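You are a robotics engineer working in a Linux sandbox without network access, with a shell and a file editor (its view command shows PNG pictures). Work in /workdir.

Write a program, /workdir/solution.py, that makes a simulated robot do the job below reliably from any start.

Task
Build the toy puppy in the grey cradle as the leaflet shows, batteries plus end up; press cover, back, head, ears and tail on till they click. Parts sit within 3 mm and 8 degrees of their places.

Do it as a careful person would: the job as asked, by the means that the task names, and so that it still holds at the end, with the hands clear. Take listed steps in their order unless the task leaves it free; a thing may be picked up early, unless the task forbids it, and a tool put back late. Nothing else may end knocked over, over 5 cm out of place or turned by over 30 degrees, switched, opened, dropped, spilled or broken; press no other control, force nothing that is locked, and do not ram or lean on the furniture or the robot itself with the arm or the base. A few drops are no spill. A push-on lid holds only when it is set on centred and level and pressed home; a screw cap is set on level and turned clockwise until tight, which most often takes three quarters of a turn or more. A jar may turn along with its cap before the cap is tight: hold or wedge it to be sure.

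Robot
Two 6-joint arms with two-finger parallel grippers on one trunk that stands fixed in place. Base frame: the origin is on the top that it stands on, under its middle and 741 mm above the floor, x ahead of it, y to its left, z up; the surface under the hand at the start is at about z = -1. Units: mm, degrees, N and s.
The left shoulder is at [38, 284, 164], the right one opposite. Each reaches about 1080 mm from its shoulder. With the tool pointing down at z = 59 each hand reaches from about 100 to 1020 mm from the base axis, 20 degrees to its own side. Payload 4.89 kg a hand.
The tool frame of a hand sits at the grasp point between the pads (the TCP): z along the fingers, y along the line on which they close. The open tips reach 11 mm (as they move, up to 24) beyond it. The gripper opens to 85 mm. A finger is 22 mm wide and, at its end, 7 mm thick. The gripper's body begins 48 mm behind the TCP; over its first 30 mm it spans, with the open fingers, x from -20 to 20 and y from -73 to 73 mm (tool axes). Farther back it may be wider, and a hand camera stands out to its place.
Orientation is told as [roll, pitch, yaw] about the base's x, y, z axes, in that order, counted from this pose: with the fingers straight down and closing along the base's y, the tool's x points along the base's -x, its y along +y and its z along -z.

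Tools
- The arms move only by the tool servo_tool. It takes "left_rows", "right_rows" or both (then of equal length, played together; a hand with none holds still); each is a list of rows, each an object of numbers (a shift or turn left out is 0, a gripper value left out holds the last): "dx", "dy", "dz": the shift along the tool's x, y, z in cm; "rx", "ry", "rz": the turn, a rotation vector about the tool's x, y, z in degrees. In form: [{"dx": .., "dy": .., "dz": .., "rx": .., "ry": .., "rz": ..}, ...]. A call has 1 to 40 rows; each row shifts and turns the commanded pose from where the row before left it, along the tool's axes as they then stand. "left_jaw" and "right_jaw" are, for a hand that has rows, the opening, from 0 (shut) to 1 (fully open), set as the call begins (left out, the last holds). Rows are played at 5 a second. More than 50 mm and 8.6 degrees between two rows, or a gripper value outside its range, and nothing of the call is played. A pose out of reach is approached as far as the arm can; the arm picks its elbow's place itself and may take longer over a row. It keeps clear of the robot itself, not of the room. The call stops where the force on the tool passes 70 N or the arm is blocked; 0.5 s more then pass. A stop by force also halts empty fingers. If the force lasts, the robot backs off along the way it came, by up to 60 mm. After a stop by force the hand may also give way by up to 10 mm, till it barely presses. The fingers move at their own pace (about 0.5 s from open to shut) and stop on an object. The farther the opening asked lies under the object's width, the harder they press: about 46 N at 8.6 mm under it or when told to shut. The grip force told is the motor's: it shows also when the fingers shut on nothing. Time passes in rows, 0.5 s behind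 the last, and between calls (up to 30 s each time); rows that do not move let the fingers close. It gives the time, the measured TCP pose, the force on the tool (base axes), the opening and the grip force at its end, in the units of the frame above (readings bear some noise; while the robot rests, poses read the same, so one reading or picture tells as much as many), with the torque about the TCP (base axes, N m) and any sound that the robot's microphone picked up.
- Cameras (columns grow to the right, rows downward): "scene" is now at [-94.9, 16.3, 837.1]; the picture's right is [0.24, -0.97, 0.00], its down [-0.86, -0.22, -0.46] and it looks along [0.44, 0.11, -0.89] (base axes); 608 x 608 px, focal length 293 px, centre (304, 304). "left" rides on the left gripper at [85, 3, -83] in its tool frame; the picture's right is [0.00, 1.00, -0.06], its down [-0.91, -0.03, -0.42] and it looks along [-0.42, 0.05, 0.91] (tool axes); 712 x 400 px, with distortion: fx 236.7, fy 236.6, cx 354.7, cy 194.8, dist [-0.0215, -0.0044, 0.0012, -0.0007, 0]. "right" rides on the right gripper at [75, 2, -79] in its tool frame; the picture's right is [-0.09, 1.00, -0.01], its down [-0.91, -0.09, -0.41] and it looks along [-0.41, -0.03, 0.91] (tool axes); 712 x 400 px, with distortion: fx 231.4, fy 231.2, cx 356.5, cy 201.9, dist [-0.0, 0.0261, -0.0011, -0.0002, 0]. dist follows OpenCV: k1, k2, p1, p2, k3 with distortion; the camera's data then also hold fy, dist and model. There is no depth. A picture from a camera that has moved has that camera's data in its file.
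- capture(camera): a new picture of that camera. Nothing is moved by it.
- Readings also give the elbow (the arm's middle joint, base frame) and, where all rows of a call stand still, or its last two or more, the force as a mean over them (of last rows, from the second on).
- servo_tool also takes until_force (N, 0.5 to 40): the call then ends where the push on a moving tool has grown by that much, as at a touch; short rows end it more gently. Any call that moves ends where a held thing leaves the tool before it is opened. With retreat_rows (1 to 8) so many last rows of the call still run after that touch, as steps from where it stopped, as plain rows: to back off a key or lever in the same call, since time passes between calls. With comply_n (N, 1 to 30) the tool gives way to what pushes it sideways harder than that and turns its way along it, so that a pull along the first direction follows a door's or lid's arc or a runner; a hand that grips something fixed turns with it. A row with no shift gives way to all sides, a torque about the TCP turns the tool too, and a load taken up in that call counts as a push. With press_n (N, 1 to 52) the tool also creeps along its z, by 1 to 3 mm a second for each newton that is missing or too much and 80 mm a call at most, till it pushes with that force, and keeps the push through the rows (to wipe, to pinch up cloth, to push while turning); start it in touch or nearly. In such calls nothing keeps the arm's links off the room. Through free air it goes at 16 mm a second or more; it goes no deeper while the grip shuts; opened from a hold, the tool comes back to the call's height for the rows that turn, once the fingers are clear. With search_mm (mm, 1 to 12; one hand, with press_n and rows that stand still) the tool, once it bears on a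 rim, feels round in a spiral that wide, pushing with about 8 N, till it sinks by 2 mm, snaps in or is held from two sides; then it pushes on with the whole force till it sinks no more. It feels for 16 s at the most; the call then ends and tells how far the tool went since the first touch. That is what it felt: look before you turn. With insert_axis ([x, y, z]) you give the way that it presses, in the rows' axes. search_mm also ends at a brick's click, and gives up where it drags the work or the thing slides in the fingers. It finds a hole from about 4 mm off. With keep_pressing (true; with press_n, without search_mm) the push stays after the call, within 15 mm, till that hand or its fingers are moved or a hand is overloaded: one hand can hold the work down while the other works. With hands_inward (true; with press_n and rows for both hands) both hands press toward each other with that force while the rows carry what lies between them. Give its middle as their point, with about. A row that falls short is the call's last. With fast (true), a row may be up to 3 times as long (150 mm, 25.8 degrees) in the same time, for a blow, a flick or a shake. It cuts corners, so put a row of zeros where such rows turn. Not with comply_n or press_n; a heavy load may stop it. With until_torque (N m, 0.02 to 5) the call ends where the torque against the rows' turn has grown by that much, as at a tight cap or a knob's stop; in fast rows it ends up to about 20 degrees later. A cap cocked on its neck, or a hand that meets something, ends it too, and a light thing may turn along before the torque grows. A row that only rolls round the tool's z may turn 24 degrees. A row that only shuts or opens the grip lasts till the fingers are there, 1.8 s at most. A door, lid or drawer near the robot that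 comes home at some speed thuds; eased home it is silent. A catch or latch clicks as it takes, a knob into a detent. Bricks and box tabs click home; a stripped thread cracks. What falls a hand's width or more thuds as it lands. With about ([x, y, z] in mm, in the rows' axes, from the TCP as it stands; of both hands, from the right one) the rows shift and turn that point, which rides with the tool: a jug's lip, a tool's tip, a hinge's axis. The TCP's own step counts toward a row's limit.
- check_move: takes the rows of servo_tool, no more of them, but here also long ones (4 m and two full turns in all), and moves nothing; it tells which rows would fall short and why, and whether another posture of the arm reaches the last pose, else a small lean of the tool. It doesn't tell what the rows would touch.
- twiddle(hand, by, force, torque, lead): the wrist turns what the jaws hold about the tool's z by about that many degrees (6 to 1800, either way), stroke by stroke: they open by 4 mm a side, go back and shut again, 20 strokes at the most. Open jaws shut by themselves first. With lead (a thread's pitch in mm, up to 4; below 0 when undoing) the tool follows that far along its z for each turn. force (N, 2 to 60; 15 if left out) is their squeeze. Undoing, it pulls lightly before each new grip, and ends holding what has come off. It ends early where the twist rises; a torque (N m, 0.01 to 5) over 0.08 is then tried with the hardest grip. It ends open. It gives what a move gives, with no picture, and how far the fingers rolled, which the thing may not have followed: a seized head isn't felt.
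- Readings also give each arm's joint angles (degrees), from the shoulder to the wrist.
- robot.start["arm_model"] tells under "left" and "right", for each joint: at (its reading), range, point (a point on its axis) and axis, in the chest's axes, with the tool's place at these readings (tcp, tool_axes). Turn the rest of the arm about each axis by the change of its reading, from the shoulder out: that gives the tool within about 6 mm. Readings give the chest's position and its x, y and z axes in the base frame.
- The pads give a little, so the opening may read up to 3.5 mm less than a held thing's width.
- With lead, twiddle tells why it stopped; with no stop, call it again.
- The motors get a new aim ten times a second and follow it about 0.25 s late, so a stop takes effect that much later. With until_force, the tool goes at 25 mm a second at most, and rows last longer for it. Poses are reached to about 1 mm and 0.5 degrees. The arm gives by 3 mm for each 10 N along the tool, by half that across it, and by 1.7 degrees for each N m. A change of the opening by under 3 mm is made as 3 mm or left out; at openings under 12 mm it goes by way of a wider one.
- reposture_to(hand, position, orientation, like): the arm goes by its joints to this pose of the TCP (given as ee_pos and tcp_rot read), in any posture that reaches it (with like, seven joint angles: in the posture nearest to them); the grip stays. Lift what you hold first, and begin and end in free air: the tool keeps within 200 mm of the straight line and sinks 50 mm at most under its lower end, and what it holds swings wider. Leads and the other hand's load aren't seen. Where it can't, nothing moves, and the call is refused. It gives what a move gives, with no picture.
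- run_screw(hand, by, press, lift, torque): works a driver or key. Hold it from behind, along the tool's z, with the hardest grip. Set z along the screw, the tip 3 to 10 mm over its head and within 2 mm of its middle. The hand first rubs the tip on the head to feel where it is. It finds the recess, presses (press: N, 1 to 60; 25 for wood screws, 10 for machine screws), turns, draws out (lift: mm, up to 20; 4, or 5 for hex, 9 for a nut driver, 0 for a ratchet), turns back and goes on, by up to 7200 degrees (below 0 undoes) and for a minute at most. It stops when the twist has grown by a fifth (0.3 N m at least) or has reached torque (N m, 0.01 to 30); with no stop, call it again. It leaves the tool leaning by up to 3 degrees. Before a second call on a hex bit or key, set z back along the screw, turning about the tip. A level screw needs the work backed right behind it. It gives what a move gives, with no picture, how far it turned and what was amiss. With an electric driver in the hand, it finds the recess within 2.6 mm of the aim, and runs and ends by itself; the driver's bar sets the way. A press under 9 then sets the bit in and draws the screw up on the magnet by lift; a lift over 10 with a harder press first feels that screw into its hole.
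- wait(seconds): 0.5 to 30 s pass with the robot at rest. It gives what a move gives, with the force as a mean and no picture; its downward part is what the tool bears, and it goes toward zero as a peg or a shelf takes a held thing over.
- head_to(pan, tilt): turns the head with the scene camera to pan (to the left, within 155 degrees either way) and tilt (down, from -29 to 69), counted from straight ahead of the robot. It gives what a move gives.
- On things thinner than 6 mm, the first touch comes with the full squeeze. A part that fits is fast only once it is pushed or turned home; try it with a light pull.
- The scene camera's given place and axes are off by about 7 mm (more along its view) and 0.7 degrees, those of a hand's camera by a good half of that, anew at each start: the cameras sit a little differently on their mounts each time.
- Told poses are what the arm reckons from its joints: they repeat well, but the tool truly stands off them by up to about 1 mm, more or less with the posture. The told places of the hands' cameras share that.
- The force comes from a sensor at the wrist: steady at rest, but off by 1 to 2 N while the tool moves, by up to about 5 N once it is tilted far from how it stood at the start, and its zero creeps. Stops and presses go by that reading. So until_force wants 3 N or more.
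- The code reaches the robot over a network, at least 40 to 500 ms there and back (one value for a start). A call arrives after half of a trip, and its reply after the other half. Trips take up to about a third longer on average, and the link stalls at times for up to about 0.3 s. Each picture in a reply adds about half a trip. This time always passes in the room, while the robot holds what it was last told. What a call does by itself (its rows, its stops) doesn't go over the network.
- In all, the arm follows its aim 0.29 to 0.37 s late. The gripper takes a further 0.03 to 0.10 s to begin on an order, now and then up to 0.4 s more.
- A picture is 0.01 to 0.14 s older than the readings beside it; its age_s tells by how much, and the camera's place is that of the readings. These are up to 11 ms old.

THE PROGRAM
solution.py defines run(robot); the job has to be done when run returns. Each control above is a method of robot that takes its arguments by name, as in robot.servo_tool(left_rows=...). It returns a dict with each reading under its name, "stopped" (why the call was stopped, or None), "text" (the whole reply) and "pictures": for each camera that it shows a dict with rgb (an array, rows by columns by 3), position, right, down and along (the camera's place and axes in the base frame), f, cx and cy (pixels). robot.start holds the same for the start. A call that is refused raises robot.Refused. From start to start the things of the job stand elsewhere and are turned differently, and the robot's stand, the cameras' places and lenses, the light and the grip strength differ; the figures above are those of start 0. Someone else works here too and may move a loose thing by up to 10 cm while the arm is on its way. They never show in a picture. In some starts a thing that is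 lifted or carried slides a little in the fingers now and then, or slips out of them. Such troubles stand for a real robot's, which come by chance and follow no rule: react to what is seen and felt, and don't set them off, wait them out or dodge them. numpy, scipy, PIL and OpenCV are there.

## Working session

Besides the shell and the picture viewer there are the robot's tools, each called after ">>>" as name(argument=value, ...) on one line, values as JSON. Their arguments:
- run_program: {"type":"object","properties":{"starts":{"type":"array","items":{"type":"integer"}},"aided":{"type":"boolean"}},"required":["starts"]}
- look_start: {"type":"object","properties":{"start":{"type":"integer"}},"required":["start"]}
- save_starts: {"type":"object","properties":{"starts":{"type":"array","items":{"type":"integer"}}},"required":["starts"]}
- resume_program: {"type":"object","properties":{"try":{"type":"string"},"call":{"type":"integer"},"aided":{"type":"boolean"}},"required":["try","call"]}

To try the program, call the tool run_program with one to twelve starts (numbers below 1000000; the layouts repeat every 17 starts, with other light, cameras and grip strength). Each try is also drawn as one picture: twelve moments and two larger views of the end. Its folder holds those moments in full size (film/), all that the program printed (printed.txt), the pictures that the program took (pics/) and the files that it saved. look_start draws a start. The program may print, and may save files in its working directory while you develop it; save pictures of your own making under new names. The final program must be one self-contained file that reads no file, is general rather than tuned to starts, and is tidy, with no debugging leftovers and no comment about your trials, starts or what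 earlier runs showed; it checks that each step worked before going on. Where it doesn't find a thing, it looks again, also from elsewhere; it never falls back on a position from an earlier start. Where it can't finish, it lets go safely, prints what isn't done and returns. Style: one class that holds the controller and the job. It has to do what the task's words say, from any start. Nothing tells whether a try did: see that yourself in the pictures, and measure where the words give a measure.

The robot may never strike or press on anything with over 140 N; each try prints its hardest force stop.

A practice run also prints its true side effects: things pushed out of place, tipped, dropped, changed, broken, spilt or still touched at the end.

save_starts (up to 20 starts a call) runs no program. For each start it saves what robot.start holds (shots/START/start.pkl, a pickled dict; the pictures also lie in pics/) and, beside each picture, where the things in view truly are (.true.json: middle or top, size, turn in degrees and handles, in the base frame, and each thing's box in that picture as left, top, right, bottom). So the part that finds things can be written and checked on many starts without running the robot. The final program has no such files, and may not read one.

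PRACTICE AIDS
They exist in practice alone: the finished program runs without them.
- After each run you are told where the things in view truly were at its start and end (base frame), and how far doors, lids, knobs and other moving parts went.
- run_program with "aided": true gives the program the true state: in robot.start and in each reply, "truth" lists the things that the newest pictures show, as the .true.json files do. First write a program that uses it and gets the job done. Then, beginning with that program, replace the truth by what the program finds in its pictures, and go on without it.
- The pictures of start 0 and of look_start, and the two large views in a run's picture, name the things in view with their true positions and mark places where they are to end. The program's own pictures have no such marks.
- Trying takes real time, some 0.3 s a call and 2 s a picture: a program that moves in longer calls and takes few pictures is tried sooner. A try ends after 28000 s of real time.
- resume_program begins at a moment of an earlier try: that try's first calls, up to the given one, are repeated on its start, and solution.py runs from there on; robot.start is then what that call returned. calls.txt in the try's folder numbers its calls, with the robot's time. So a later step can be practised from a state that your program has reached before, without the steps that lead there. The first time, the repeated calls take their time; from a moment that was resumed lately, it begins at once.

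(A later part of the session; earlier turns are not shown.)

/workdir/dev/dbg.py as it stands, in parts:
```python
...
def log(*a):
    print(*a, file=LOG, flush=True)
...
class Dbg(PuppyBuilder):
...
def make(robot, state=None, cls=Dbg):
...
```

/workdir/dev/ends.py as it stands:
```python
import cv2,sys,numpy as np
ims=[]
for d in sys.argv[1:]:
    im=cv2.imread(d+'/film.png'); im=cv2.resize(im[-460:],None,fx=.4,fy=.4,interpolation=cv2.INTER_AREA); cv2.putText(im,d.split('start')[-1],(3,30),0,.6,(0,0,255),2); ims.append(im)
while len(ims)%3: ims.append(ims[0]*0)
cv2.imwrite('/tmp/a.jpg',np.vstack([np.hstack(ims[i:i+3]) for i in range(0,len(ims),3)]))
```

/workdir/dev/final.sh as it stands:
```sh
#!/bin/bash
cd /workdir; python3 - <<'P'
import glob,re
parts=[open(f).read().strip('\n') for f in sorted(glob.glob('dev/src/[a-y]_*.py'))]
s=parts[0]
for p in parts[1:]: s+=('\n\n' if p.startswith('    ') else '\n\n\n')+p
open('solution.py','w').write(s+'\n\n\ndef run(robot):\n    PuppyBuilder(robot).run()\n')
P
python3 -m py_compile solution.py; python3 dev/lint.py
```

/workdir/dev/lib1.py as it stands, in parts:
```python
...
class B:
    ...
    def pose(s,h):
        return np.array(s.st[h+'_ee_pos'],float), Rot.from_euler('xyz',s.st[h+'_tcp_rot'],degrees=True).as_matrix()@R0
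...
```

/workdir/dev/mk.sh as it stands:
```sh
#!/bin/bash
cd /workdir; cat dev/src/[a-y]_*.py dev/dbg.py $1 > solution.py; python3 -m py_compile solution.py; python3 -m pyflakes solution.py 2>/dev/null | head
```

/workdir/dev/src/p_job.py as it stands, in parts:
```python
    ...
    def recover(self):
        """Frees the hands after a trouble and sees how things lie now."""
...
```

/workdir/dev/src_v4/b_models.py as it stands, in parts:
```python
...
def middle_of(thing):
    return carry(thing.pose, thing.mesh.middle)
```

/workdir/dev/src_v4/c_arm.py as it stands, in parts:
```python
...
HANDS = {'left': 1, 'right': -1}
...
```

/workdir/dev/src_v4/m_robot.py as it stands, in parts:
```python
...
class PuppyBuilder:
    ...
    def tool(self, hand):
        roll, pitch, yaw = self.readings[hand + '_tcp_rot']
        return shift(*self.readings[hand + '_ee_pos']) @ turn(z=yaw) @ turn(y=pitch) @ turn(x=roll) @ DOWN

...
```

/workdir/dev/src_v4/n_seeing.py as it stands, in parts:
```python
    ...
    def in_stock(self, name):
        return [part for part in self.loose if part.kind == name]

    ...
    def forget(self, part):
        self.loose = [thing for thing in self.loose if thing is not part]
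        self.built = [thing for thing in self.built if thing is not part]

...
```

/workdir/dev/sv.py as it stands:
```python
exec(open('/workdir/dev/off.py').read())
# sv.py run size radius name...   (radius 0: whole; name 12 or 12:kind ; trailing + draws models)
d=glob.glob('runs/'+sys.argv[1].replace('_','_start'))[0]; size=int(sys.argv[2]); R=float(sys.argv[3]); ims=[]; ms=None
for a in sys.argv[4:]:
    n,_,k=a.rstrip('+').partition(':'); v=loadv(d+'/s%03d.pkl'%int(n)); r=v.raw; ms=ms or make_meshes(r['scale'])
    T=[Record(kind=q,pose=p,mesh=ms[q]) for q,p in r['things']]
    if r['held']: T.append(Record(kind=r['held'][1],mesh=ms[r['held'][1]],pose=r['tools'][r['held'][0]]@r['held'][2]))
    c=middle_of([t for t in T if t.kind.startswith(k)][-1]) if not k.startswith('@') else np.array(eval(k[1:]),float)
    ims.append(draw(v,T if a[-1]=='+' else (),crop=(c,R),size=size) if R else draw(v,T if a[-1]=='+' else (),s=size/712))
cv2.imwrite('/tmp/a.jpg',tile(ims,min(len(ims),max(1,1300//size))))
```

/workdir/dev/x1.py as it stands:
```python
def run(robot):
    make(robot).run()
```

View /tmp/a.jpg

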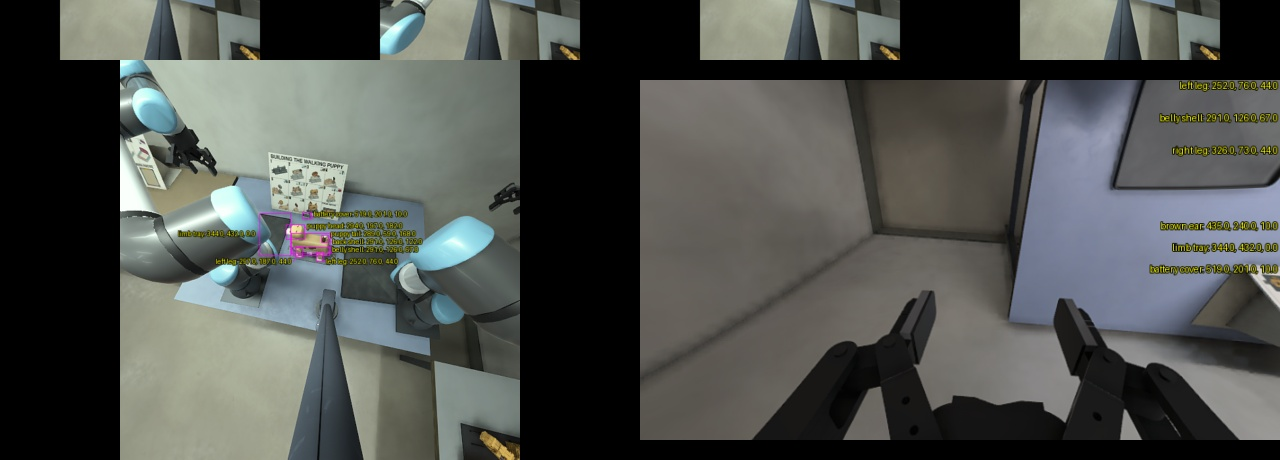

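```bash
cd /workdir && python3 dev/sv.py 036_143 320 120 "242:@519,201,10" "243:@519,201,10" "244:@519,201,10" "245:@519,201,10" 2>&1 | tail -3; grep -n "def find_leaflet" -A40 dev/src/e_furniture.py | cut -d- -f2-
```

```text
119:def find_leaflet(views, cradle):
    """Points on the leaflet, which leans back from a long straight foot behind the cradle."""
    edges = edge_map(views, cradle[2, 3])
    beyond = TABLE - cradle[:3, 3]
    allowed = (beyond[..., 0] > 130) & (beyond[..., 0] < 290) & (abs(beyond[..., 1]) < 120)
    (_, place), yaw = max(((best_cell(outline_votes(edges, [(0, -200, 0), (0, 200, 0)], yaw), allowed), yaw)
                           for yaw in range(-20, 21, 2)), key=lambda guess: guess[0][0])
    sheet = [(0.6 * z, y, z) for y in range(-250, 251, 20) for z in range(0, 290, 20)]
    return carry(shift(*place[:2], cradle[2, 3]) @ turn(z=yaw), sheet)
```

View /tmp/a.jpg

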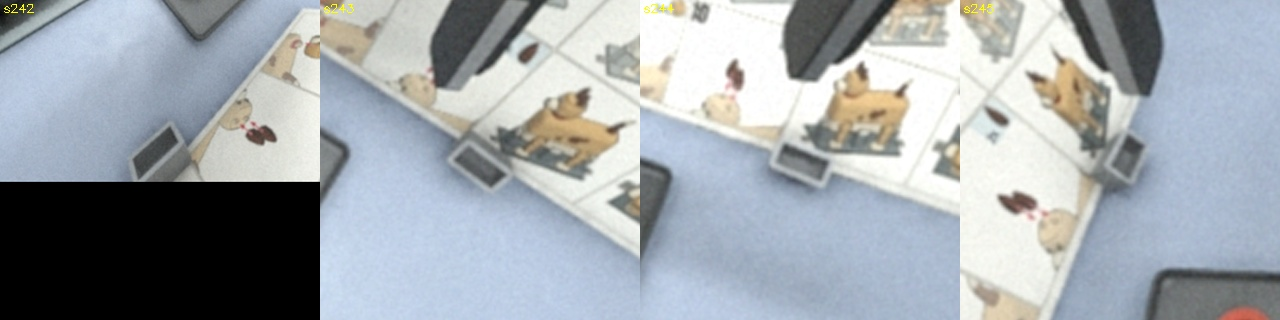

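```bash
cd /workdir && bash dev/final.sh && wc -l solution.py && sed -n 1,30p solution.py && tail -8 solution.py
```

```text
unused globals ['run']
unused methods ['__init__']
unread attrs set()
long [] blank False
1947 solution.py
"""Builds the toy puppy in its cradle.

Every part has a small mesh model. The hand cameras are calibrated on the cradle and on
the fingers; parts are found by matching the models' colours and edges in the pictures.
Each part is looked at again before it is gripped, measured in the fingers, lined up with
its seat, put in by feel and checked by camera before the next one is fetched.
Lengths are in mm, angles in degrees, poses are 4 x 4 matrices.
"""
import itertools
from collections import Counter
from contextlib import suppress
from types import SimpleNamespace as Record

import cv2
import numpy as np
from numpy.linalg import inv, norm
from scipy.spatial import KDTree
from scipy.spatial.distance import cdist
from scipy.spatial.transform import Rotation


# ---------------------------------------------------------------------------- geometry

def shift(x=0.0, y=0.0, z=0.0):
    pose = np.eye(4)
    pose[:3, 3] = x, y, z
    return pose


def turn(x=0.0, y=0.0, z=0.0):
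        self.clear_hands()
        undone = [f'{step.name} not fitted' for step in self.steps_left()]
        undone += [f'{part.kind} not clicked' for part in self.built if KINDS[part.kind].crown and not part.clicked]
        print('Not done: ' + ', '.join(undone) if undone else 'The puppy is built.')


def run(robot):
    PuppyBuilder(robot).run()
```

>>> run_program(starts=[2001,2002,2003,2004,2005,2006,2007,2008,2009,2010])

```text
start 2001: the program ran to its end; ended at 1194 s after 466 calls; force stops 0; side effects: none; picture: runs/037_start2001/film.png
truly, at the start (base frame, mm): belly shell middle [265.0, 405.0, 20.0], turned -133.0 degrees; tested gearbox middle [313.0, 321.0, 37.0], turned -26.0 degrees; green battery middle [385.0, -169.0, 24.0], turned 89.0 degrees; green battery middle [384.0, -221.0, 24.0], turned -38.0 degrees; left leg middle [284.0, -174.0, 36.0], turned -26.0 degrees; left leg middle [174.0, -242.0, 37.0], turned 124.0 degrees; right leg middle [205.0, -167.0, 36.0], turned -78.0 degrees; right leg middle [252.0, -247.0, 36.0], turned 6.0 degrees; red collar middle [338.0, -357.0, 5.0], turned 138.0 degrees; battery cover middle [370.0, -292.0, 10.0], turned -32.0 degrees; back shell middle [403.0, 325.0, 40.0], turned 63.0 degrees; puppy head middle [369.0, 420.0, 25.0], turned -118.0 degrees; brown ear middle [169.0, -313.0, 15.0], turned 66.0 degrees; brown ear middle [209.0, -320.0, 15.0], turned 41.0 degrees; puppy tail middle [278.0, -317.0, 23.0], turned 32.0 degrees; body tray middle [331.0, 361.0, 3.0], turned -124.0 degrees
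truly, at the end (base frame, mm): belly shell middle [306.0, 65.0, 60.0], turned -94.0 degrees; left leg middle [278.0, 119.0, 40.0], turned -94.0 degrees; left leg middle [271.0, 22.0, 40.0], turned -94.0 degrees; right leg middle [336.0, 17.0, 40.0], turned -95.0 degrees; right leg middle [342.0, 114.0, 40.0], turned -95.0 degrees; back shell middle [306.0, 65.0, 108.0], turned -94.0 degrees; puppy head middle [311.0, 127.0, 161.0], turned -94.0 degrees; brown ear middle [322.0, 113.0, 192.0], turned -93.0 degrees; brown ear middle [298.0, 114.0, 193.0], turned -93.0 degrees; puppy tail middle [301.0, 6.0, 149.0], turned -96.0 degrees; body tray middle [331.0, 361.0, 3.0], turned -124.0 degrees
head: it is no longer where it was; trying again
The puppy is built.

start 2002: the program ran to its end; ended at 1101 s after 452 calls; force stops 0; side effects: none; picture: runs/037_start2002/film.png
truly, at the start (base frame, mm): belly shell middle [224.0, 330.0, 21.0], turned 89.0 degrees; tested gearbox middle [298.0, 278.0, 40.0], turned -10.0 degrees; green battery middle [369.0, -148.0, 25.0], turned 179.0 degrees; green battery middle [368.0, -192.0, 25.0], turned -143.0 degrees; left leg middle [282.0, -171.0, 39.0], turned 87.0 degrees; left leg middle [194.0, -281.0, 39.0], turned 46.0 degrees; right leg middle [185.0, -192.0, 39.0], turned 98.0 degrees; right leg middle [286.0, -263.0, 39.0], turned 37.0 degrees; red collar middle [384.0, -366.0, 5.0], turned 156.0 degrees; battery cover middle [371.0, -252.0, 10.0], turned -168.0 degrees; back shell middle [409.0, 315.0, 43.0], turned 87.0 degrees; puppy head middle [326.0, 380.0, 26.0], turned -15.0 degrees; brown ear middle [203.0, -330.0, 15.0], turned -107.0 degrees; brown ear middle [246.0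, -338.0, 15.0], turned 34.0 degrees; puppy tail middle [316.0, -353.0, 24.0], turned 134.0 degrees; puppy leaflet middle [642.0, -73.0, 118.0], turned -98.0 degrees
truly, at the end (base frame, mm): belly shell middle [335.0, 17.0, 66.0], turned -91.0 degrees; left leg middle [300.0, 75.0, 43.0], turned -92.0 degrees; left leg middle [298.0, -32.0, 43.0], turned -91.0 degrees; right leg middle [369.0, -33.0, 43.0], turned -90.0 degrees; right leg middle [371.0, 73.0, 43.0], turned -91.0 degrees; red collar middle [336.0, 74.0, 144.0], turned 83.0 degrees; back shell middle [335.0, 17.0, 119.0], turned -91.0 degrees; puppy head middle [336.0, 85.0, 176.0], turned -91.0 degrees; brown ear middle [349.0, 70.0, 211.0], turned -93.0 degrees; brown ear middle [322.0, 70.0, 211.0], turned -93.0 degrees; puppy tail middle [333.0, -48.0, 164.0], turned -91.0 degrees; body tray middle [310.0, 325.0, 2.0], turned -93.0 degrees
The puppy is built.

start 2003: the program ran to its end; ended at 1034 s after 447 calls; force stops 0; side effects: none; picture: runs/037_start2003/film.png
truly, at the start (base frame, mm): belly shell middle [211.0, 245.0, 15.0], turned -83.0 degrees; tested gearbox middle [292.0, 225.0, 34.0], turned -158.0 degrees; green battery middle [399.0, -275.0, 20.0], turned 124.0 degrees; green battery middle [443.0, -298.0, 20.0], turned 9.0 degrees; left leg middle [261.0, -352.0, 33.0], turned -69.0 degrees; left leg middle [343.0, -289.0, 33.0], turned -132.0 degrees; right leg middle [297.0, -410.0, 33.0], turned 138.0 degrees; right leg middle [339.0, -368.0, 33.0], turned 178.0 degrees; red collar middle [474.0, -396.0, -1.0], turned 58.0 degrees; battery cover middle [445.0, -356.0, 4.0], turned -50.0 degrees; back shell middle [370.0, 278.0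, 37.0], turned 96.0 degrees; puppy head middle [284.0, 345.0, 21.0], turned 93.0 degrees; brown ear middle [308.0, -500.0, 9.0], turned 167.0 degrees; brown ear middle [357.0, -428.0, 9.0], turned 117.0 degrees; puppy tail middle [413.0, -427.0, 18.0], turned 92.0 degrees; puppy leaflet middle [641.0, -137.0, 116.0], turned -89.0 degrees
truly, at the end (base frame, mm): belly shell middle [310.0, -74.0, 60.0], turned -85.0 degrees; left leg middle [278.0, -126.0, 38.0], turned -84.0 degrees; left leg middle [270.0, -20.0, 38.0], turned -85.0 degrees; right leg middle [340.0, -14.0, 38.0], turned -85.0 degrees; right leg middle [349.0, -120.0, 38.0], turned -84.0 degrees; red collar middle [304.0, -19.0, 138.0], turned 52.0 degrees; back shell middle [310.0, -74.0, 113.0], turned -85.0 degrees; puppy head middle [304.0, -6.0, 170.0], turned -85.0 degrees; brown ear middle [319.0, -20.0, 205.0], turned 96.0 degrees; brown ear middle [293.0, -22.0, 205.0], turned 95.0 degrees; puppy tail middle [315.0, -138.0, 157.0], turned -84.0 degrees; limb tray middle [369.0, -376.0, -3.0], turned -63.0 degrees
The puppy is built.

start 2004: the program ran to its end; ended at 4753 s after 1137 calls; force stops 0; side effects: none; picture: runs/037_start2004/film.png
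truly, at the start (base frame, mm): belly shell middle [226.0, -414.0, 19.0], turned 89.0 degrees; tested gearbox middle [300.0, -454.0, 38.0], turned 11.0 degrees; green battery middle [393.0, 280.0, 24.0], turned -43.0 degrees; green battery middle [365.0, 213.0, 24.0], turned 143.0 degrees; left leg middle [272.0, 280.0, 37.0], turned -179.0 degrees; left leg middle [280.0, 209.0, 37.0], turned 118.0 degrees; right leg middle [176.0, 190.0, 37.0], turned -135.0 degrees; red collar middle [374.0, 79.0, 3.0], turned -125.0 degrees; battery cover middle [360.0, 138.0, 8.0], turned 57.0 degrees; back shell middle [389.0, -386.0, 41.0], turned 81.0 degrees; puppy head middle [317.0, -309.0, 25.0], turned 158.0 degrees; puppy tail middle [301.0, 121.0, 22.0], turned -178.0 degrees; puppy leaflet middle [582.0, -182.0, 119.0], turned -84.0 degrees
truly, at the end (base frame, mm): belly shell middle [287.0, -124.0, 63.0], turned -89.0 degrees; tested gearbox middle [287.0, -107.0, 87.0], turned -179.0 degrees; left leg middle [252.0, -69.0, 41.0], turned -89.0 degrees; left leg middle [253.0, -174.0, 41.0], turned -89.0 degrees; right leg middle [323.0, -172.0, 41.0], turned -89.0 degrees; right leg middle [322.0, -68.0, 41.0], turned -89.0 degrees; red collar middle [375.0, 79.0, 3.0], turned -125.0 degrees; battery cover middle [288.0, -187.0, 91.0], turned -89.0 degrees; back shell middle [415.0, 411.0, 36.0], turned -180.0 degrees; puppy head middle [309.0, -307.0, 25.0], turned 154.0 degrees; brown ear middle [138.0, 128.0, 13.0], turned 121.0 degrees; brown ear middle [212.0, 119.0, 13.0], turned 129.0 degrees; puppy tail middle [301.0, 121.0, 22.0], turned -178.0 degrees; body tray middle [308.0, -408.0, 1.0], turned -91.0 degrees
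back: it slipped out of the fingers; trying again
back: it is no longer where it was; trying again
back: it is no longer where it was; trying again
back: the fingers did not close on it as they should; trying again
back: it is no longer where it was; trying again
back: the fingers did not close on it as they should; trying again
back: it is no longer where it was; trying again
back: the left hand did not get to its place; trying again
back: the left hand did not get to its place; trying again
back: the left hand did not get to its place; trying again
Stopped: the back could not be fitted
Not done: back not fitted, tail not fitted, collar not fitted, head not fitted, ear not fitted, ear not fitted

start 2005: the program ran to its end; ended at 1176 s after 446 calls; force stops 0; side effects: none; picture: runs/037_start2005/film.png
truly, at the start (base frame, mm): belly shell middle [226.0, 416.0, 24.0], turned -79.0 degrees; tested gearbox middle [313.0, 373.0, 44.0], turned 12.0 degrees; green battery middle [322.0, -103.0, 29.0], turned 66.0 degrees; green battery middle [352.0, -120.0, 29.0], turned -57.0 degrees; left leg middle [174.0, -86.0, 43.0], turned 45.0 degrees; left leg middle [259.0, -83.0, 43.0], turned 84.0 degrees; right leg middle [162.0, -185.0, 43.0], turned 175.0 degrees; right leg middle [225.0, -177.0, 43.0], turned -129.0 degrees; red collar middle [345.0, -271.0, 7.0], turned 76.0 degrees; battery cover middle [355.0, -192.0, 13.0], turned -136.0 degrees; back shell middle [371.0, 480.0, 47.0], turned 106.0 degrees; puppy head middle [287.0, 507.0, 30.0], turned 115.0 degrees; brown ear middle [157.0, -263.0, 18.0], turned -12.0 degrees; brown ear middle [207.0, -223.0, 18.0], turned -80.0 degrees; puppy tail middle [271.0, -232.0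, 27.0], turned 58.0 degrees; puppy leaflet middle [593.0, 49.0, 127.0], turned -81.0 degrees
truly, at the end (base frame, mm): belly shell middle [292.0, 123.0, 71.0], turned -87.0 degrees; left leg middle [251.0, 180.0, 48.0], turned -87.0 degrees; left leg middle [258.0, 69.0, 48.0], turned -87.0 degrees; right leg middle [326.0, 185.0, 48.0], turned -87.0 degrees; right leg middle [332.0, 73.0, 48.0], turned -87.0 degrees; red collar middle [289.0, 182.0, 153.0], turned -72.0 degrees; back shell middle [292.0, 123.0, 126.0], turned -87.0 degrees; puppy head middle [289.0, 194.0, 186.0], turned -87.0 degrees; brown ear middle [304.0, 179.0, 222.0], turned -86.0 degrees; brown ear middle [276.0, 178.0, 223.0], turned -85.0 degrees; puppy tail middle [296.0, 56.0, 173.0], turned -89.0 degrees; body tray middle [304.0, 443.0, 4.0], turned -71.0 degrees
The puppy is built.

start 2006: the program ran to its end; ended at 1191 s after 498 calls; force stops 0; side effects: none; picture: runs/037_start2006/film.png
truly, at the start (base frame, mm): belly shell middle [232.0, 371.0, 23.0], turned -77.0 degrees; tested gearbox middle [334.0, 317.0, 41.0], turned 20.0 degrees; green battery middle [435.0, -95.0, 27.0], turned 139.0 degrees; green battery middle [464.0, -125.0, 27.0], turned -83.0 degrees; left leg middle [285.0, -132.0, 40.0], turned 111.0 degrees; left leg middle [295.0, -203.0, 40.0], turned 118.0 degrees; right leg middle [348.0, -90.0, 40.0], turned 12.0 degrees; right leg middle [363.0, -178.0, 40.0], turned -113.0 degrees; red collar middle [442.0, -252.0, 8.0], turned 98.0 degrees; battery cover middle [432.0, -200.0, 13.0], turned 13.0 degrees; back shell middle [394.0, 412.0, 44.0], turned 112.0 degrees; puppy head middle [289.0, 448.0, 28.0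], turned -28.0 degrees; brown ear middle [286.0, -241.0, 18.0], turned -28.0 degrees; brown ear middle [331.0, -273.0, 18.0], turned -121.0 degrees; puppy tail middle [377.0, -268.0, 26.0], turned 137.0 degrees; puppy leaflet middle [636.0, 19.0, 127.0], turned -92.0 degrees
truly, at the end (base frame, mm): belly shell middle [303.0, 79.0, 66.0], turned -92.0 degrees; left leg middle [269.0, 33.0, 45.0], turned -92.0 degrees; left leg middle [272.0, 133.0, 44.0], turned -91.0 degrees; right leg middle [336.0, 31.0, 44.0], turned -92.0 degrees; right leg middle [339.0, 131.0, 44.0], turned -92.0 degrees; red collar middle [305.0, 131.0, 139.0], turned 106.0 degrees; back shell middle [303.0, 79.0, 115.0], turned -92.0 degrees; puppy head middle [305.0, 143.0, 169.0], turned -92.0 degrees; brown ear middle [318.0, 128.0, 202.0], turned -89.0 degrees; brown ear middle [293.0, 129.0, 202.0], turned 89.0 degrees; puppy tail middle [301.0, 18.0, 157.0], turned -92.0 degrees; body tray middle [319.0, 375.0, 6.0], turned -70.0 degrees
The puppy is built.

start 2007: the program ran to its end; ended at 1068 s after 453 calls; force stops 0; side effects: none; picture: runs/037_start2007/film.png
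truly, at the start (base frame, mm): belly shell middle [315.0, 422.0, 18.0], turned 58.0 degrees; tested gearbox middle [356.0, 340.0, 38.0], turned 169.0 degrees; green battery middle [360.0, -125.0, 23.0], turned 165.0 degrees; green battery middle [348.0, -183.0, 23.0], turned -156.0 degrees; left leg middle [308.0, -260.0, 37.0], turned -135.0 degrees; left leg middle [246.0, -320.0, 37.0], turned 14.0 degrees; right leg middle [266.0, -213.0, 37.0], turned -23.0 degrees; right leg middle [204.0, -250.0, 37.0], turned 124.0 degrees; red collar middle [469.0, -262.0, 1.0], turned 176.0 degrees; battery cover middle [387.0, -205.0, 6.0], turned -102.0 degrees; back shell middle [452.0, 329.0, 41.0], turned 54.0 degrees; puppy head middle [437.0, 431.0, 24.0], turned -153.0 degrees; brown ear middle [301.0, -392.0, 12.0], turned 79.0 degrees; brown ear middle [372.0, -341.0, 12.0], turned 34.0 degrees; puppy tail middle [380.0, -292.0, 21.0], turned -118.0 degrees; puppy leaflet middle [660.0, 32.0, 119.0], turned -101.0 degrees
truly, at the end (base frame, mm): belly shell middle [331.0, 65.0, 66.0], turned -96.0 degrees; left leg middle [301.0, 129.0, 42.0], turned -96.0 degrees; left leg middle [289.0, 17.0, 42.0], turned -96.0 degrees; right leg middle [363.0, 9.0, 42.0], turned -97.0 degrees; right leg middle [376.0, 121.0, 42.0], turned -95.0 degrees; back shell middle [331.0, 65.0, 122.0], turned -96.0 degrees; puppy head middle [339.0, 137.0, 182.0], turned -96.0 degrees; brown ear middle [352.0, 120.0, 219.0], turned 85.0 degrees; brown ear middle [324.0, 123.0, 219.0], turned 85.0 degrees; puppy tail middle [324.0, -3.0, 169.0], turned -96.0 degrees; body tray middle [383.0, 376.0, -2.0], turned -124.0 degrees
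cover: it is no longer where it was; trying again
The puppy is built.

start 2008: the program ran to its end; ended at 1312 s after 488 calls; force stops 0; side effects: none; picture: runs/037_start2008/film.png
truly, at the start (base frame, mm): belly shell middle [217.0, 340.0, 15.0], turned 90.0 degrees; tested gearbox middle [311.0, 245.0, 34.0], turned 3.0 degrees; green battery middle [444.0, -174.0, 19.0], turned 83.0 degrees; green battery middle [447.0, -212.0, 19.0], turned 99.0 degrees; left leg middle [234.0, -211.0, 33.0], turned 142.0 degrees; left leg middle [271.0, -279.0, 33.0], turned -2.0 degrees; right leg middle [319.0, -197.0, 33.0], turned -179.0 degrees; right leg middle [322.0, -281.0, 33.0], turned -168.0 degrees; red collar middle [429.0, -348.0, 0.0], turned -133.0 degrees; battery cover middle [440.0, -279.0, 5.0], turned -67.0 degrees; back shell middle [384.0, 331.0, 36.0], turned 79.0 degrees; puppy head middle [303.0, 408.0, 20.0], turned 115.0 degrees; brown ear middle [250.0, -349.0, 9.0], turned 20.0 degrees; brown ear middle [286.0, -347.0, 9.0], turned -91.0 degrees; puppy tail middle [380.0, -364.0, 18.0], turned -22.0 degrees; puppy leaflet middle [632.0, 5.0, 132.0], turned -79.0 degrees
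truly, at the end (base frame, mm): belly shell middle [322.0, 23.0, 58.0], turned -84.0 degrees; left leg middle [282.0, 73.0, 36.0], turned -82.0 degrees; left leg middle [294.0, -28.0, 37.0], turned -83.0 degrees; right leg middle [361.0, -20.0, 36.0], turned -84.0 degrees; red collar middle [316.0, 77.0, 133.0], turned -137.0 degrees; back shell middle [322.0, 23.0, 109.0], turned -84.0 degrees; puppy head middle [315.0, 88.0, 164.0], turned -84.0 degrees; brown ear middle [329.0, 76.0, 197.0], turned -86.0 degrees; brown ear middle [304.0, 73.0, 198.0], turned -84.0 degrees; puppy tail middle [329.0, -39.0, 152.0], turned -83.0 degrees; body tray middle [310.0, 324.0, -3.0], turned -91.0 degrees
back: it slipped out of the fingers; trying again
The puppy is built.

start 2009: the program ran to its end; ended at 1026 s after 445 calls; force stops 0; side effects: none; picture: runs/037_start2009/film.png
truly, at the start (base frame, mm): belly shell middle [278.0, 450.0, 23.0], turned 82.0 degrees; tested gearbox middle [337.0, 361.0, 42.0], turned -19.0 degrees; green battery middle [387.0, -126.0, 28.0], turned -164.0 degrees; green battery middle [374.0, -167.0, 28.0], turned 42.0 degrees; left leg middle [302.0, -225.0, 41.0], turned -179.0 degrees; left leg middle [243.0, -231.0, 41.0], turned 42.0 degrees; right leg middle [298.0, -152.0, 41.0], turned 151.0 degrees; right leg middle [206.0, -171.0, 41.0], turned 49.0 degrees; red collar middle [407.0, -295.0, 8.0], turned 78.0 degrees; battery cover middle [394.0, -235.0, 13.0], turned 131.0 degrees; back shell middle [427.0, 384.0, 44.0], turned -103.0 degrees; puppy head middle [357.0, 466.0, 29.0], turned -66.0 degrees; puppy tail middle [319.0, -310.0, 26.0], turned 73.0 degrees; puppy leaflet middle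 [625.0, 32.0, 136.0], turned -100.0 degrees; limb tray middle [294.0, -230.0, 5.0], turned -82.0 degrees
truly, at the end (base frame, mm): belly shell middle [334.0, 110.0, 67.0], turned -92.0 degrees; left leg middle [302.0, 165.0, 45.0], turned -92.0 degrees; left leg middle [298.0, 63.0, 45.0], turned -92.0 degrees; right leg middle [367.0, 60.0, 45.0], turned -92.0 degrees; right leg middle [370.0, 163.0, 45.0], turned -92.0 degrees; red collar middle [336.0, 164.0, 143.0], turned 85.0 degrees; back shell middle [334.0, 110.0, 118.0], turned -92.0 degrees; puppy head middle [336.0, 175.0, 173.0], turned -93.0 degrees; brown ear middle [349.0, 160.0, 207.0], turned 88.0 degrees; brown ear middle [323.0, 162.0, 207.0], turned -92.0 degrees; puppy tail middle [331.0, 47.0, 161.0], turned -91.0 degrees; body tray middle [344.0, 413.0, 5.0], turned -109.0 degrees
The puppy is built.

start 2010: the program ran to its end; ended at 1222 s after 449 calls; force stops 0; side effects: none; picture: runs/037_start2010/film.png
truly, at the start (base frame, mm): belly shell middle [274.0, -425.0, 20.0], turned 89.0 degrees; tested gearbox middle [346.0, -484.0, 39.0], turned 3.0 degrees; green battery middle [295.0, 347.0, 25.0], turned 55.0 degrees; green battery middle [319.0, 300.0, 25.0], turned -136.0 degrees; left leg middle [189.0, 196.0, 38.0], turned 113.0 degrees; right leg middle [216.0, 293.0, 38.0], turned 92.0 degrees; right leg middle [246.0, 240.0, 38.0], turned 146.0 degrees; red collar middle [380.0, 163.0, 5.0], turned -148.0 degrees; battery cover middle [349.0, 220.0, 10.0], turned 69.0 degrees; back shell middle [429.0, -412.0, 42.0], turned -95.0 degrees; puppy head middle [357.0, -350.0, 26.0], turned -105.0 degrees; brown ear middle [203.0, 107.0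, 15.0], turned -22.0 degrees; brown ear middle [268.0, 140.0, 15.0], turned -125.0 degrees; puppy tail middle [309.0, 190.0, 23.0], turned -117.0 degrees; puppy leaflet middle [625.0, 39.0, 119.0], turned -91.0 degrees
truly, at the end (base frame, mm): belly shell middle [310.0, -84.0, 64.0], turned -85.0 degrees; left leg middle [281.0, -134.0, 42.0], turned -85.0 degrees; left leg middle [271.0, -32.0, 42.0], turned -86.0 degrees; right leg middle [349.0, -128.0, 42.0], turned -84.0 degrees; right leg middle [339.0, -26.0, 42.0], turned -85.0 degrees; red collar middle [306.0, -30.0, 139.0], turned -52.0 degrees; back shell middle [310.0, -84.0, 114.0], turned -85.0 degrees; puppy head middle [304.0, -19.0, 169.0], turned -84.0 degrees; brown ear middle [319.0, -32.0, 203.0], turned 95.0 degrees; brown ear middle [293.0, -35.0, 203.0], turned -84.0 degrees; puppy tail middle [316.0, -146.0, 157.0], turned -86.0 degrees; body tray middle [348.0, -426.0, 3.0], turned -89.0 degrees
The puppy is built.
```

```bash
cd /workdir && cp solution.py dev/final_v1.py && rm -rf dev/src_v5 && cp -r dev/src dev/src_v5 && ls runs/037_start2004 && ls runs/037_start2004/pics | wc -l && sed -n '296,322p' runs/037_start2004/calls.txt | cut -c1-200; ls runs/037_start2004/pics | sed -n '185,200p'; cat runs/037_start2004/pics/100_*.json | head -c 900; python3 dev/ends.py runs/037_*
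```

```text
calls.txt
film
film.png
pics
printed.txt
solution.py
966
296 821.8 s servo_tool
297 822.1 s capture
298 827.0 s servo_tool
299 827.2 s capture
300 830.5 s servo_tool
301 830.8 s capture
302 838.7 s servo_tool
303 839.0 s capture
304 859.8 s servo_tool
305 860.0 s capture
306 864.9 s servo_tool
307 865.2 s capture
308 868.1 s servo_tool
309 868.4 s capture
310 873.8 s servo_tool
311 874.1 s capture
312 897.2 s servo_tool
313 902.0 s servo_tool
314 902.2 s capture
315 907.1 s servo_tool
316 907.4 s capture
317 910.3 s servo_tool
318 910.5 s capture
319 915.4 s servo_tool
320 915.7 s capture
321 941.5 s servo_tool
322 946.9 s servo_tool
1127_left.json
1127_left.png
1132_right.json
1132_right.png
1134_right.json
1134_right.png
1136_right.json
1136_right.png
1138_right.json
1138_right.png
1142_left.json
1142_left.png
1145_left.json
1145_left.png
1149_left.json
1149_left.pngcat: 'runs/037_start2004/pics/100_*.json': No such file or directory
```

View /workdir/runs/037_start2004/film.png

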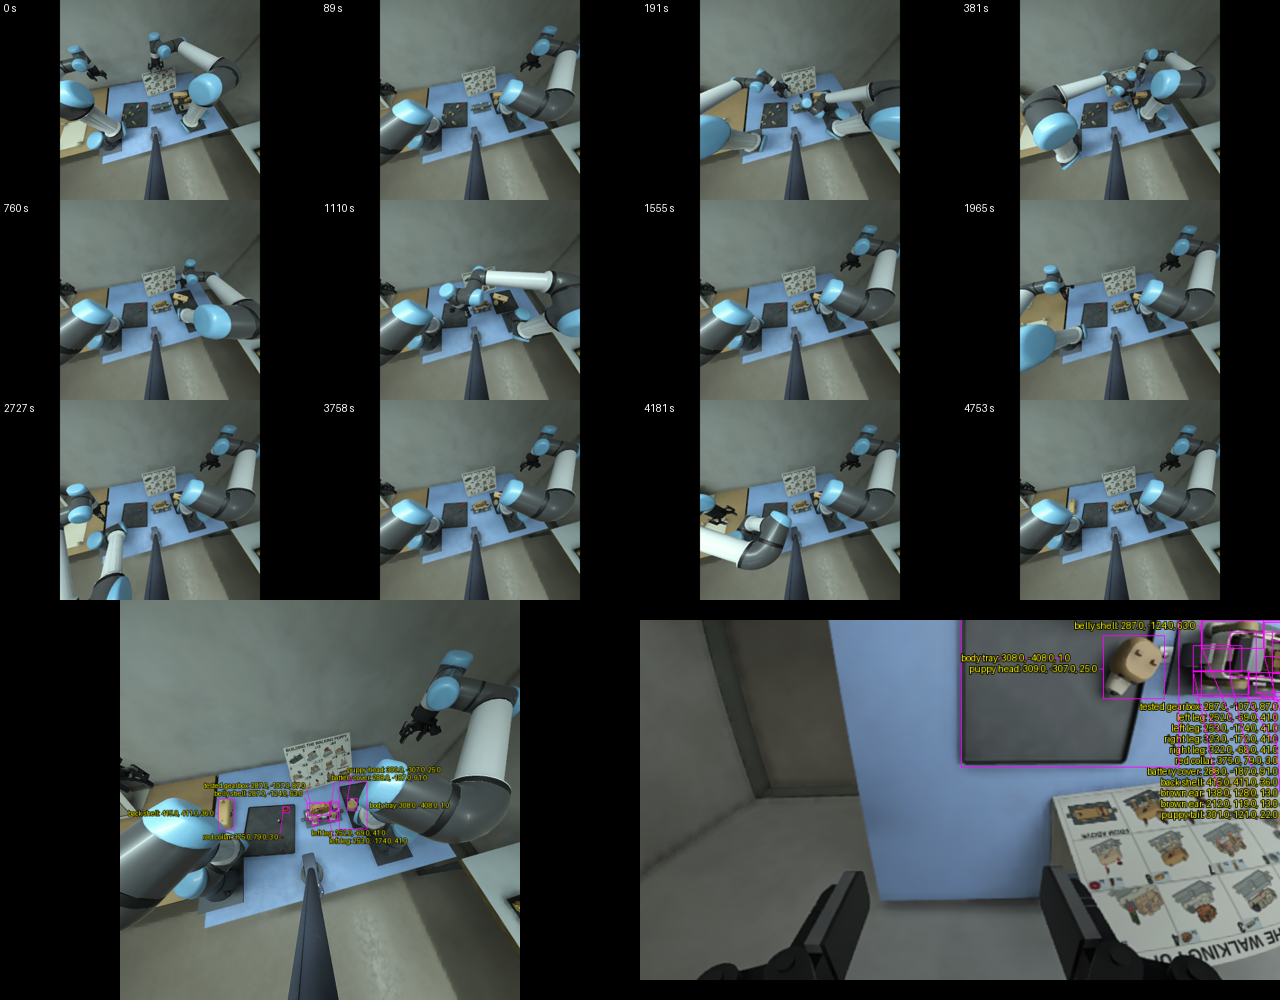

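```bash
cd /workdir && bash dev/mk.sh dev/x1.py && cat dev/off.py | head -50
```

```text
import sys,glob,pickle,time,os
os.environ.setdefault('OMP_NUM_THREADS','1')
exec(compile(''.join(open(f).read() for f in sorted(glob.glob('/workdir/dev/src/[a-z]_*.py'))),'src','exec'))
np.set_printoptions(precision=2,suppress=True,linewidth=200)
def loadv(f):
    p=pickle.load(open(f,'rb')); h=p['cam']
    if p['rgb'].ndim<3: p['rgb']=cv2.imdecode(p['rgb'],1)
    v=Record(name=f.split('/')[-1][:-4],hand=h,rgb=p['rgb'],image=cv2.GaussianBlur(p['rgb'].astype(np.float32),(0,0),.6),focal=np.array([p['f'],p.get('fy',p['f'])]),centre=np.array([p['cx'],p['cy']]),distortion=np.array(p.get('dist',np.zeros(5))),truth=p.get('truth'),raw=p)
    v.pose=camera_pose(p); v.tool=p['tools'][h]; v.mount=inv(v.tool)@v.pose; v.opening=p['jaws'][h]; v.gripper=make_mesh(gripper_solids(v.opening))
    v.tones=tones_of(v.image)
    if 'mount' in p: v.mount=p['mount']; v.pose=v.tool@v.mount
    return v
def tile(ims,c):
    h=max(i.shape[0] for i in ims); w=max(i.shape[1] for i in ims); ims=[cv2.copyMakeBorder(i,0,h-i.shape[0],0,w-i.shape[1],0) for i in ims]
    while len(ims)%c: ims.append(ims[0]*0)
    return np.vstack([np.hstack(ims[i:i+c]) for i in range(0,len(ims),c)])
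def draw(v,things=(),pts=None,s=1.,gam=.8,crop=None,size=400):
    H,W=v.rgb.shape[:2]; c=np.array([W,H])/2; sz=np.array([int(W*s),int(H*s)]); k=-s
    if crop is not None:
        P=carry(inv(v.pose),crop[0]); c=project(v,P); k=-size/2/(crop[1]*v.focal[0]/P[2]); sz=np.array([size,size])
    im=cv2.warpAffine((255*(v.rgb[...,::-1]/255.)**gam).astype(np.uint8),np.c_[np.eye(2)*k,sz/2-k*c],tuple(map(int,sz)),flags=cv2.INTER_CUBIC)
    def dots(U,col):
        for p in (U-c)*k+sz/2: cv2.circle(im,(int(p[0]*16),int(p[1]*16)),9,col,-1,cv2.LINE_AA,4)
    for i,t in enumerate(things): dots(outline(v,t.mesh,inv(v.pose)@t.pose,[o for o in things if o is not t],2.).pixels,[(0,0,255),(0,255,0),(255,0,255),(255,255,0)][i%4])
    if pts is not None: dots(project(v,carry(inv(v.pose),pts)),(0,255,255))
    cv2.putText(im,v.name,(3,12),0,.4,(0,255,255),1); return im
```

>>> run_program(starts=[2004], aided=true)

```text
start 2004: the program ran to its end; ended at 1177 s after 448 calls; force stops 0; side effects: none; picture: runs/038_start2004/film.png
truly, at the start (base frame, mm): belly shell middle [226.0, -414.0, 19.0], turned 89.0 degrees; tested gearbox middle [300.0, -454.0, 38.0], turned 11.0 degrees; green battery middle [393.0, 280.0, 24.0], turned -43.0 degrees; green battery middle [365.0, 213.0, 24.0], turned 143.0 degrees; left leg middle [272.0, 280.0, 37.0], turned -179.0 degrees; left leg middle [280.0, 209.0, 37.0], turned 118.0 degrees; right leg middle [176.0, 190.0, 37.0], turned -135.0 degrees; red collar middle [374.0, 79.0, 3.0], turned -125.0 degrees; battery cover middle [360.0, 138.0, 8.0], turned 57.0 degrees; back shell middle [389.0, -386.0, 41.0], turned 81.0 degrees; puppy head middle [317.0, -309.0, 25.0], turned 158.0 degrees; puppy tail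 middle [301.0, 121.0, 22.0], turned -178.0 degrees; puppy leaflet middle [582.0, -182.0, 119.0], turned -84.0 degrees
truly, at the end (base frame, mm): belly shell middle [287.0, -124.0, 63.0], turned -90.0 degrees; left leg middle [252.0, -68.0, 41.0], turned -90.0 degrees; left leg middle [252.0, -173.0, 41.0], turned -89.0 degrees; right leg middle [323.0, -173.0, 41.0], turned -90.0 degrees; right leg middle [322.0, -68.0, 41.0], turned -91.0 degrees; red collar middle [286.0, -68.0, 140.0], turned -135.0 degrees; back shell middle [287.0, -124.0, 115.0], turned -90.0 degrees; puppy head middle [287.0, -57.0, 171.0], turned -90.0 degrees; brown ear middle [300.0, -72.0, 205.0], turned 90.0 degrees; brown ear middle [274.0, -72.0, 206.0], turned -89.0 degrees; puppy tail middle [287.0, -187.0, 159.0], turned -90.0 degrees; body tray middle [308.0, -408.0, 1.0], turned -91.0 degrees
The puppy is built.
```

```bash
cd /workdir && grep -n wait runs/037_start2004/calls.txt; sed -n '268,296p' runs/037_start2004/calls.txt | tr '\n' ';'; echo; grep "STATE work back" -A22 runs/038_start2004/log.txt | cut -c1-170; grep scale runs/038_start2004/log.txt; ls runs/037_start2004/pics | grep png | sort -n | awk -F_ '$1>280' | tr '\n' ' ' | sed 's/.png//g; s/_left/l/g; s/_right/r/g' | cut -c1-2200
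```

```text
286:286 761.3 s wait
268 724.9 s servo_tool;269 727.4 s servo_tool;270 728.7 s servo_tool;271 731.3 s servo_tool;272 732.8 s servo_tool;273 733.0 s capture;274 733.6 s capture;275 740.2 s servo_tool;276 744.7 s servo_tool;277 745.0 s capture;278 746.6 s servo_tool;279 750.2 s servo_tool;280 750.4 s capture;281 752.5 s servo_tool;282 754.0 s servo_tool;283 755.6 s servo_tool;284 755.8 s capture;285 759.5 s servo_tool;286 761.3 s wait;287 765.4 s servo_tool;288 771.4 s servo_tool;289 771.6 s capture;290 776.5 s servo_tool;291 776.8 s capture;292 779.7 s servo_tool;293 780.0 s capture;294 784.9 s servo_tool;295 785.1 s capture;296 821.8 s servo_tool;
STATE work back 275
PLAN #275 t741 cpu127 back [ 390.1 -387.    -1.2] [ -0.   -0.  -98.5] right cost 0.0 [ 0.   0.  43.5] lean [0. 0.] yaw 0.0  w 58.2 open 76.2
   #276 t749 l 24 [400. 560. 360.] lean [0. 0.] yaw 0.0 err [-0.2 -0.4  1.8] F [-0.35  0.59  0.92] w 76.0    
   #277 t753 r 18 [ 390.1 -387.   107.2] lean [0. 0.] yaw -98.5 err [ 0.3  0.2 -0.9] F [ 1.34 -0.33 -0.3 ] w 76.8    
   look s092 right #278
   fit back s092 x [-0.6  0.6  0.   0.   0.  -0. ] m 1.45 
   cand back [([390.0, -386.0, 42.0], 1.0, 2.11), ([390.0, -386.0, 42.0], 1.0, 1.33)]
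   fit head s092 x [-0.4  0.2  0.   0.   0.  -0.4] m 1.80 
   #279 t755 r 1 [ 389.5 -386.4  102.3] lean [0. 0.] yaw -98.6 err [-0.6 -0.3 -0.3] F [ 1.8 -0.1  0.3] w 76.8    
   #280 t758 r 12 [ 389.5 -386.4   42.2] lean [0. 0.] yaw -98.6 err [-0.1  0.1 -0.1] F [ 1.6 -0.6 -0.1] w 76.8 {'until_force': 5}   
   look s093 right #281
   fit back s093 x [0.  0.1 0.  0.  0.  0. ] m 1.98 
   #282 t761 r 4 [ 389.4 -386.3   42.1] lean [0. 0.] yaw -98.8 err [0.  0.1 0.3] F [ 0.78 -0.34  0.67] w 58.5    
   #283 t762 r 3 [ 389.4 -386.2   54.4] lean [0. 0.] yaw -98.5 err [-0.2 -0.1 -0.1] F [ 0.7 -0.8 -1.5] w 58.5 {'until_force': 20}   
   #284 t764 r 3 [ 389.2 -386.3   79.3] lean [0. 0.] yaw -98.5 err [-0.2 -0.1 -0.5] F [ 0.8 -0.2 -1.3] w 58.5    
   look s094 right #285
   track back first 2.23 best 2.23   [0. 0. 0.] [0. 0. 0.]
   #286 t773 r 30 [ 288.1 -123.9  190.9] lean [-0.2 -0.1] yaw 90.3 err [0.9 0.1 0.4] F [ 0.9 -0.4 -1. ] w 58.5    
   look s095 right #287
   track back first 1.69 best 1.69   [0. 0. 0.] [0. 0. 0.]
   #288 t778 r 12 [ 288.1 -123.9  135.9] lean [-0.2 -0.1] yaw 90.3 err [-0.4 -0.2  0.2] F [ 0.7 -0.3 -0.8] w 58.5 {'until_force': 5}   
   look s096 right #289
   #290 t789 l 29 [ 425.4 -124.1  257.7] lean [ 0. 45.] yaw 180.0 err [-1.2  0.3 -2.8] F [-2.26  3.    2.01] w 76.0    
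scale 170.69159077471835 [ 288.1 -124.4    1.9] [-0.  -0.  90.2] {'left': 239.7, 'right': 299.7}
281r 289l 290r 293l 297l 301l 303l 305l 307r 316l 317r 320r 323r 327r 333r 335r 337r 339r 342r 344r 346r 348r 350r 352r 355r 357r 360l 362l 364l 367l 370r 372r 374r 376r 379r 381r 383r 385r 387r 389r 391r 394r 396r 398r 400r 402r 404r 406r 409r 411r 413r 415r 418l 420l 422l 425l 427l 429l 431l 433l 435l 438l 440l 442l 444l 446l 448l 450l 453l 455l 457l 459l 461l 463l 465l 469r 471r 473r 475r 477r 480r 482r 484r 486r 489r 491r 493r 495r 497r 499r 501r 503r 507l 509l 511l 513l 516r 518r 520r 522r 525r 527r 529r 531r 533r 535r 537r 539r 541r 543r 545r 547r 550r 552r 554r 556r 558r 560r 562r 564r 566r 568r 570r 573r 575r 577r 580l 582l 584l 586l 588l 590l 592l 594l 597l 599l 601l 603l 605l 607l 609l 611l 613l 615l 617l 620l 622l 624l 626l 629r 631r 633r 635r 639l 644r 646r 648r 650r 652r 654r 656r 658r 660r 662r 664r 666r 670l 672l 674l 676l 679r 681r 683r 685r 687r 689r 691r 693r 695r 697r 700r 702r 704r 706r 708r 710r 712r 714r 716r 718r 720r 722r 726l 728l 730l 732l 734l 736l 738l 740l 742l 744l 746l 748l 750l 752l 754l 756l 759l 761l 763l 765l 767l 769l 771l 774r 776r 778r 780r 782r 785r 791r 793r 796r 798r 800r 802r 804r 806r 808r 810r 812r 814r 817l 819l 821l 823l 827r 829r 831r 833r 835r 837r 839r 841r 843r 845r 847r 849r 851r 853r 855r 857r 859r 861r 864r 866r 868r 870r 872r 874r 876r 878r 881l 883l 885l 887l 889l 891l 893l 895l 897l 899l 902l 904l 906l 908l 910l 912l 914l 916l 918l 920l 922l 924l 926l 928l 931r 934r 936r 938r 940r 943r 945r 947r 949r 951r 953r 955r 957r 959r 961r 963r 965r 968l 970l 972l 974l 978r 980r 982r 984r 986r 988r 990r 992r 994r 996r 998r 1000r 1002r 1004r 1006r 1008r 1010r 1012r 1014r 1016r 1018r 1020r 1023r 1025r 1027r 1029r 1032l 1034l 1036l 1038l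 1040l 1042l 1044l 1046l 1048l 1050l 1052l 1054l 1056l 1058l 1060l 1062l 1064l 1066l 1069l 1071l 1073l 1075l 1077l 1080r 1082r 1084r 1086r 1088r 1091r 1097r 1099r 1101r 1103r 1105r 1107r 1109r 1111r 1113r 1115r 1118r 1120r 1124l 1127l 1132r 1134r 1136r 1138r 1142l 1145l 1149l 1153l 1160l 1162l 1164l 1166l 1168l 1171l 1175l 1178l 1185l 1187l 1189l 1191l 1193l 1196l 1200l 
```

```bash
cd /workdir && cat > dev/x5.py <<'P'
class X(Dbg):
    n=0
    def steps_left(s): q=Dbg.steps_left(s); return q[:max(0,len(q)-X.n)] if s.robot.n<520 else []
    def survey(s,*a,**k):
        before=list(s.loose); Dbg.survey(s,*a,**k)
        log('NOTE true',[(t['centre'],t['tilt'],t.get('turn')) for t in s.robot.last.get('truth') or [] if 'back' in t['name']])
        for p in s.loose:
            if not any(p is q for q in before): log('NOTE found',p.kind,middle_of(p).round(),'up',p.pose[2,:3].round(2),'m %.2f'%p.fit.match)
def run(robot):
    b=make(robot,'/workdir/runs/038_start2004/state_275.pk',X); X.n=len(b.steps_left())-1
    b.aim={h:b.tool(h) for h in HANDS}; b.robot.n=286
    b.forget(b.in_stock('back')[0]); b.spot=b.tool('right')[:3,3]; b.bearings=itertools.cycle((0,0,25,-25))
    b.recover(); b.run()
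P
bash dev/mk.sh dev/x5.py
```

```text
(no output)
```

>>> resume_program(try="037_start2004", call=286, aided=true)

```text
start 2004: the program ran to its end; ended at 2116 s after 295 calls; force stops 0; side effects: pp back is still touched; picture: runs/039_start2004/film.png
truly, at the start (base frame, mm): belly shell middle [226.0, -414.0, 19.0], turned 89.0 degrees; tested gearbox middle [300.0, -454.0, 38.0], turned 11.0 degrees; green battery middle [393.0, 280.0, 24.0], turned -43.0 degrees; green battery middle [365.0, 213.0, 24.0], turned 143.0 degrees; left leg middle [272.0, 280.0, 37.0], turned -179.0 degrees; left leg middle [280.0, 209.0, 37.0], turned 118.0 degrees; right leg middle [176.0, 190.0, 37.0], turned -135.0 degrees; red collar middle [374.0, 79.0, 3.0], turned -125.0 degrees; battery cover middle [360.0, 138.0, 8.0], turned 57.0 degrees; back shell middle [389.0, -386.0, 41.0], turned 81.0 degrees; puppy head middle [317.0, -309.0, 25.0], turned 158.0 degrees; puppy tail middle [301.0, 121.0, 22.0], turned -178.0 degrees; puppy leaflet middle [582.0, -182.0, 119.0], turned -84.0 degrees
truly, at the end (base frame, mm): belly shell middle [287.0, -124.0, 63.0], turned -89.0 degrees; tested gearbox middle [287.0, -107.0, 87.0], turned -179.0 degrees; left leg middle [252.0, -69.0, 41.0], turned -89.0 degrees; left leg middle [253.0, -174.0, 41.0], turned -89.0 degrees; right leg middle [323.0, -172.0, 41.0], turned -89.0 degrees; right leg middle [322.0, -68.0, 41.0], turned -89.0 degrees; red collar middle [374.0, 79.0, 3.0], turned -125.0 degrees; battery cover middle [288.0, -187.0, 91.0], turned -89.0 degrees; back shell middle [401.0, -504.0, 363.0], turned 180.0 degrees; puppy head middle [308.0, -307.0, 25.0], turned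 154.0 degrees; brown ear middle [138.0, 128.0, 13.0], turned 121.0 degrees; brown ear middle [212.0, 119.0, 13.0], turned 129.0 degrees; puppy tail middle [301.0, 121.0, 22.0], turned -178.0 degrees; body tray middle [308.0, -408.0, 1.0], turned -91.0 degrees
back: the fingers did not close on it as they should; trying again
back: the fingers did not close on it as they should; trying again
The puppy is built.
```

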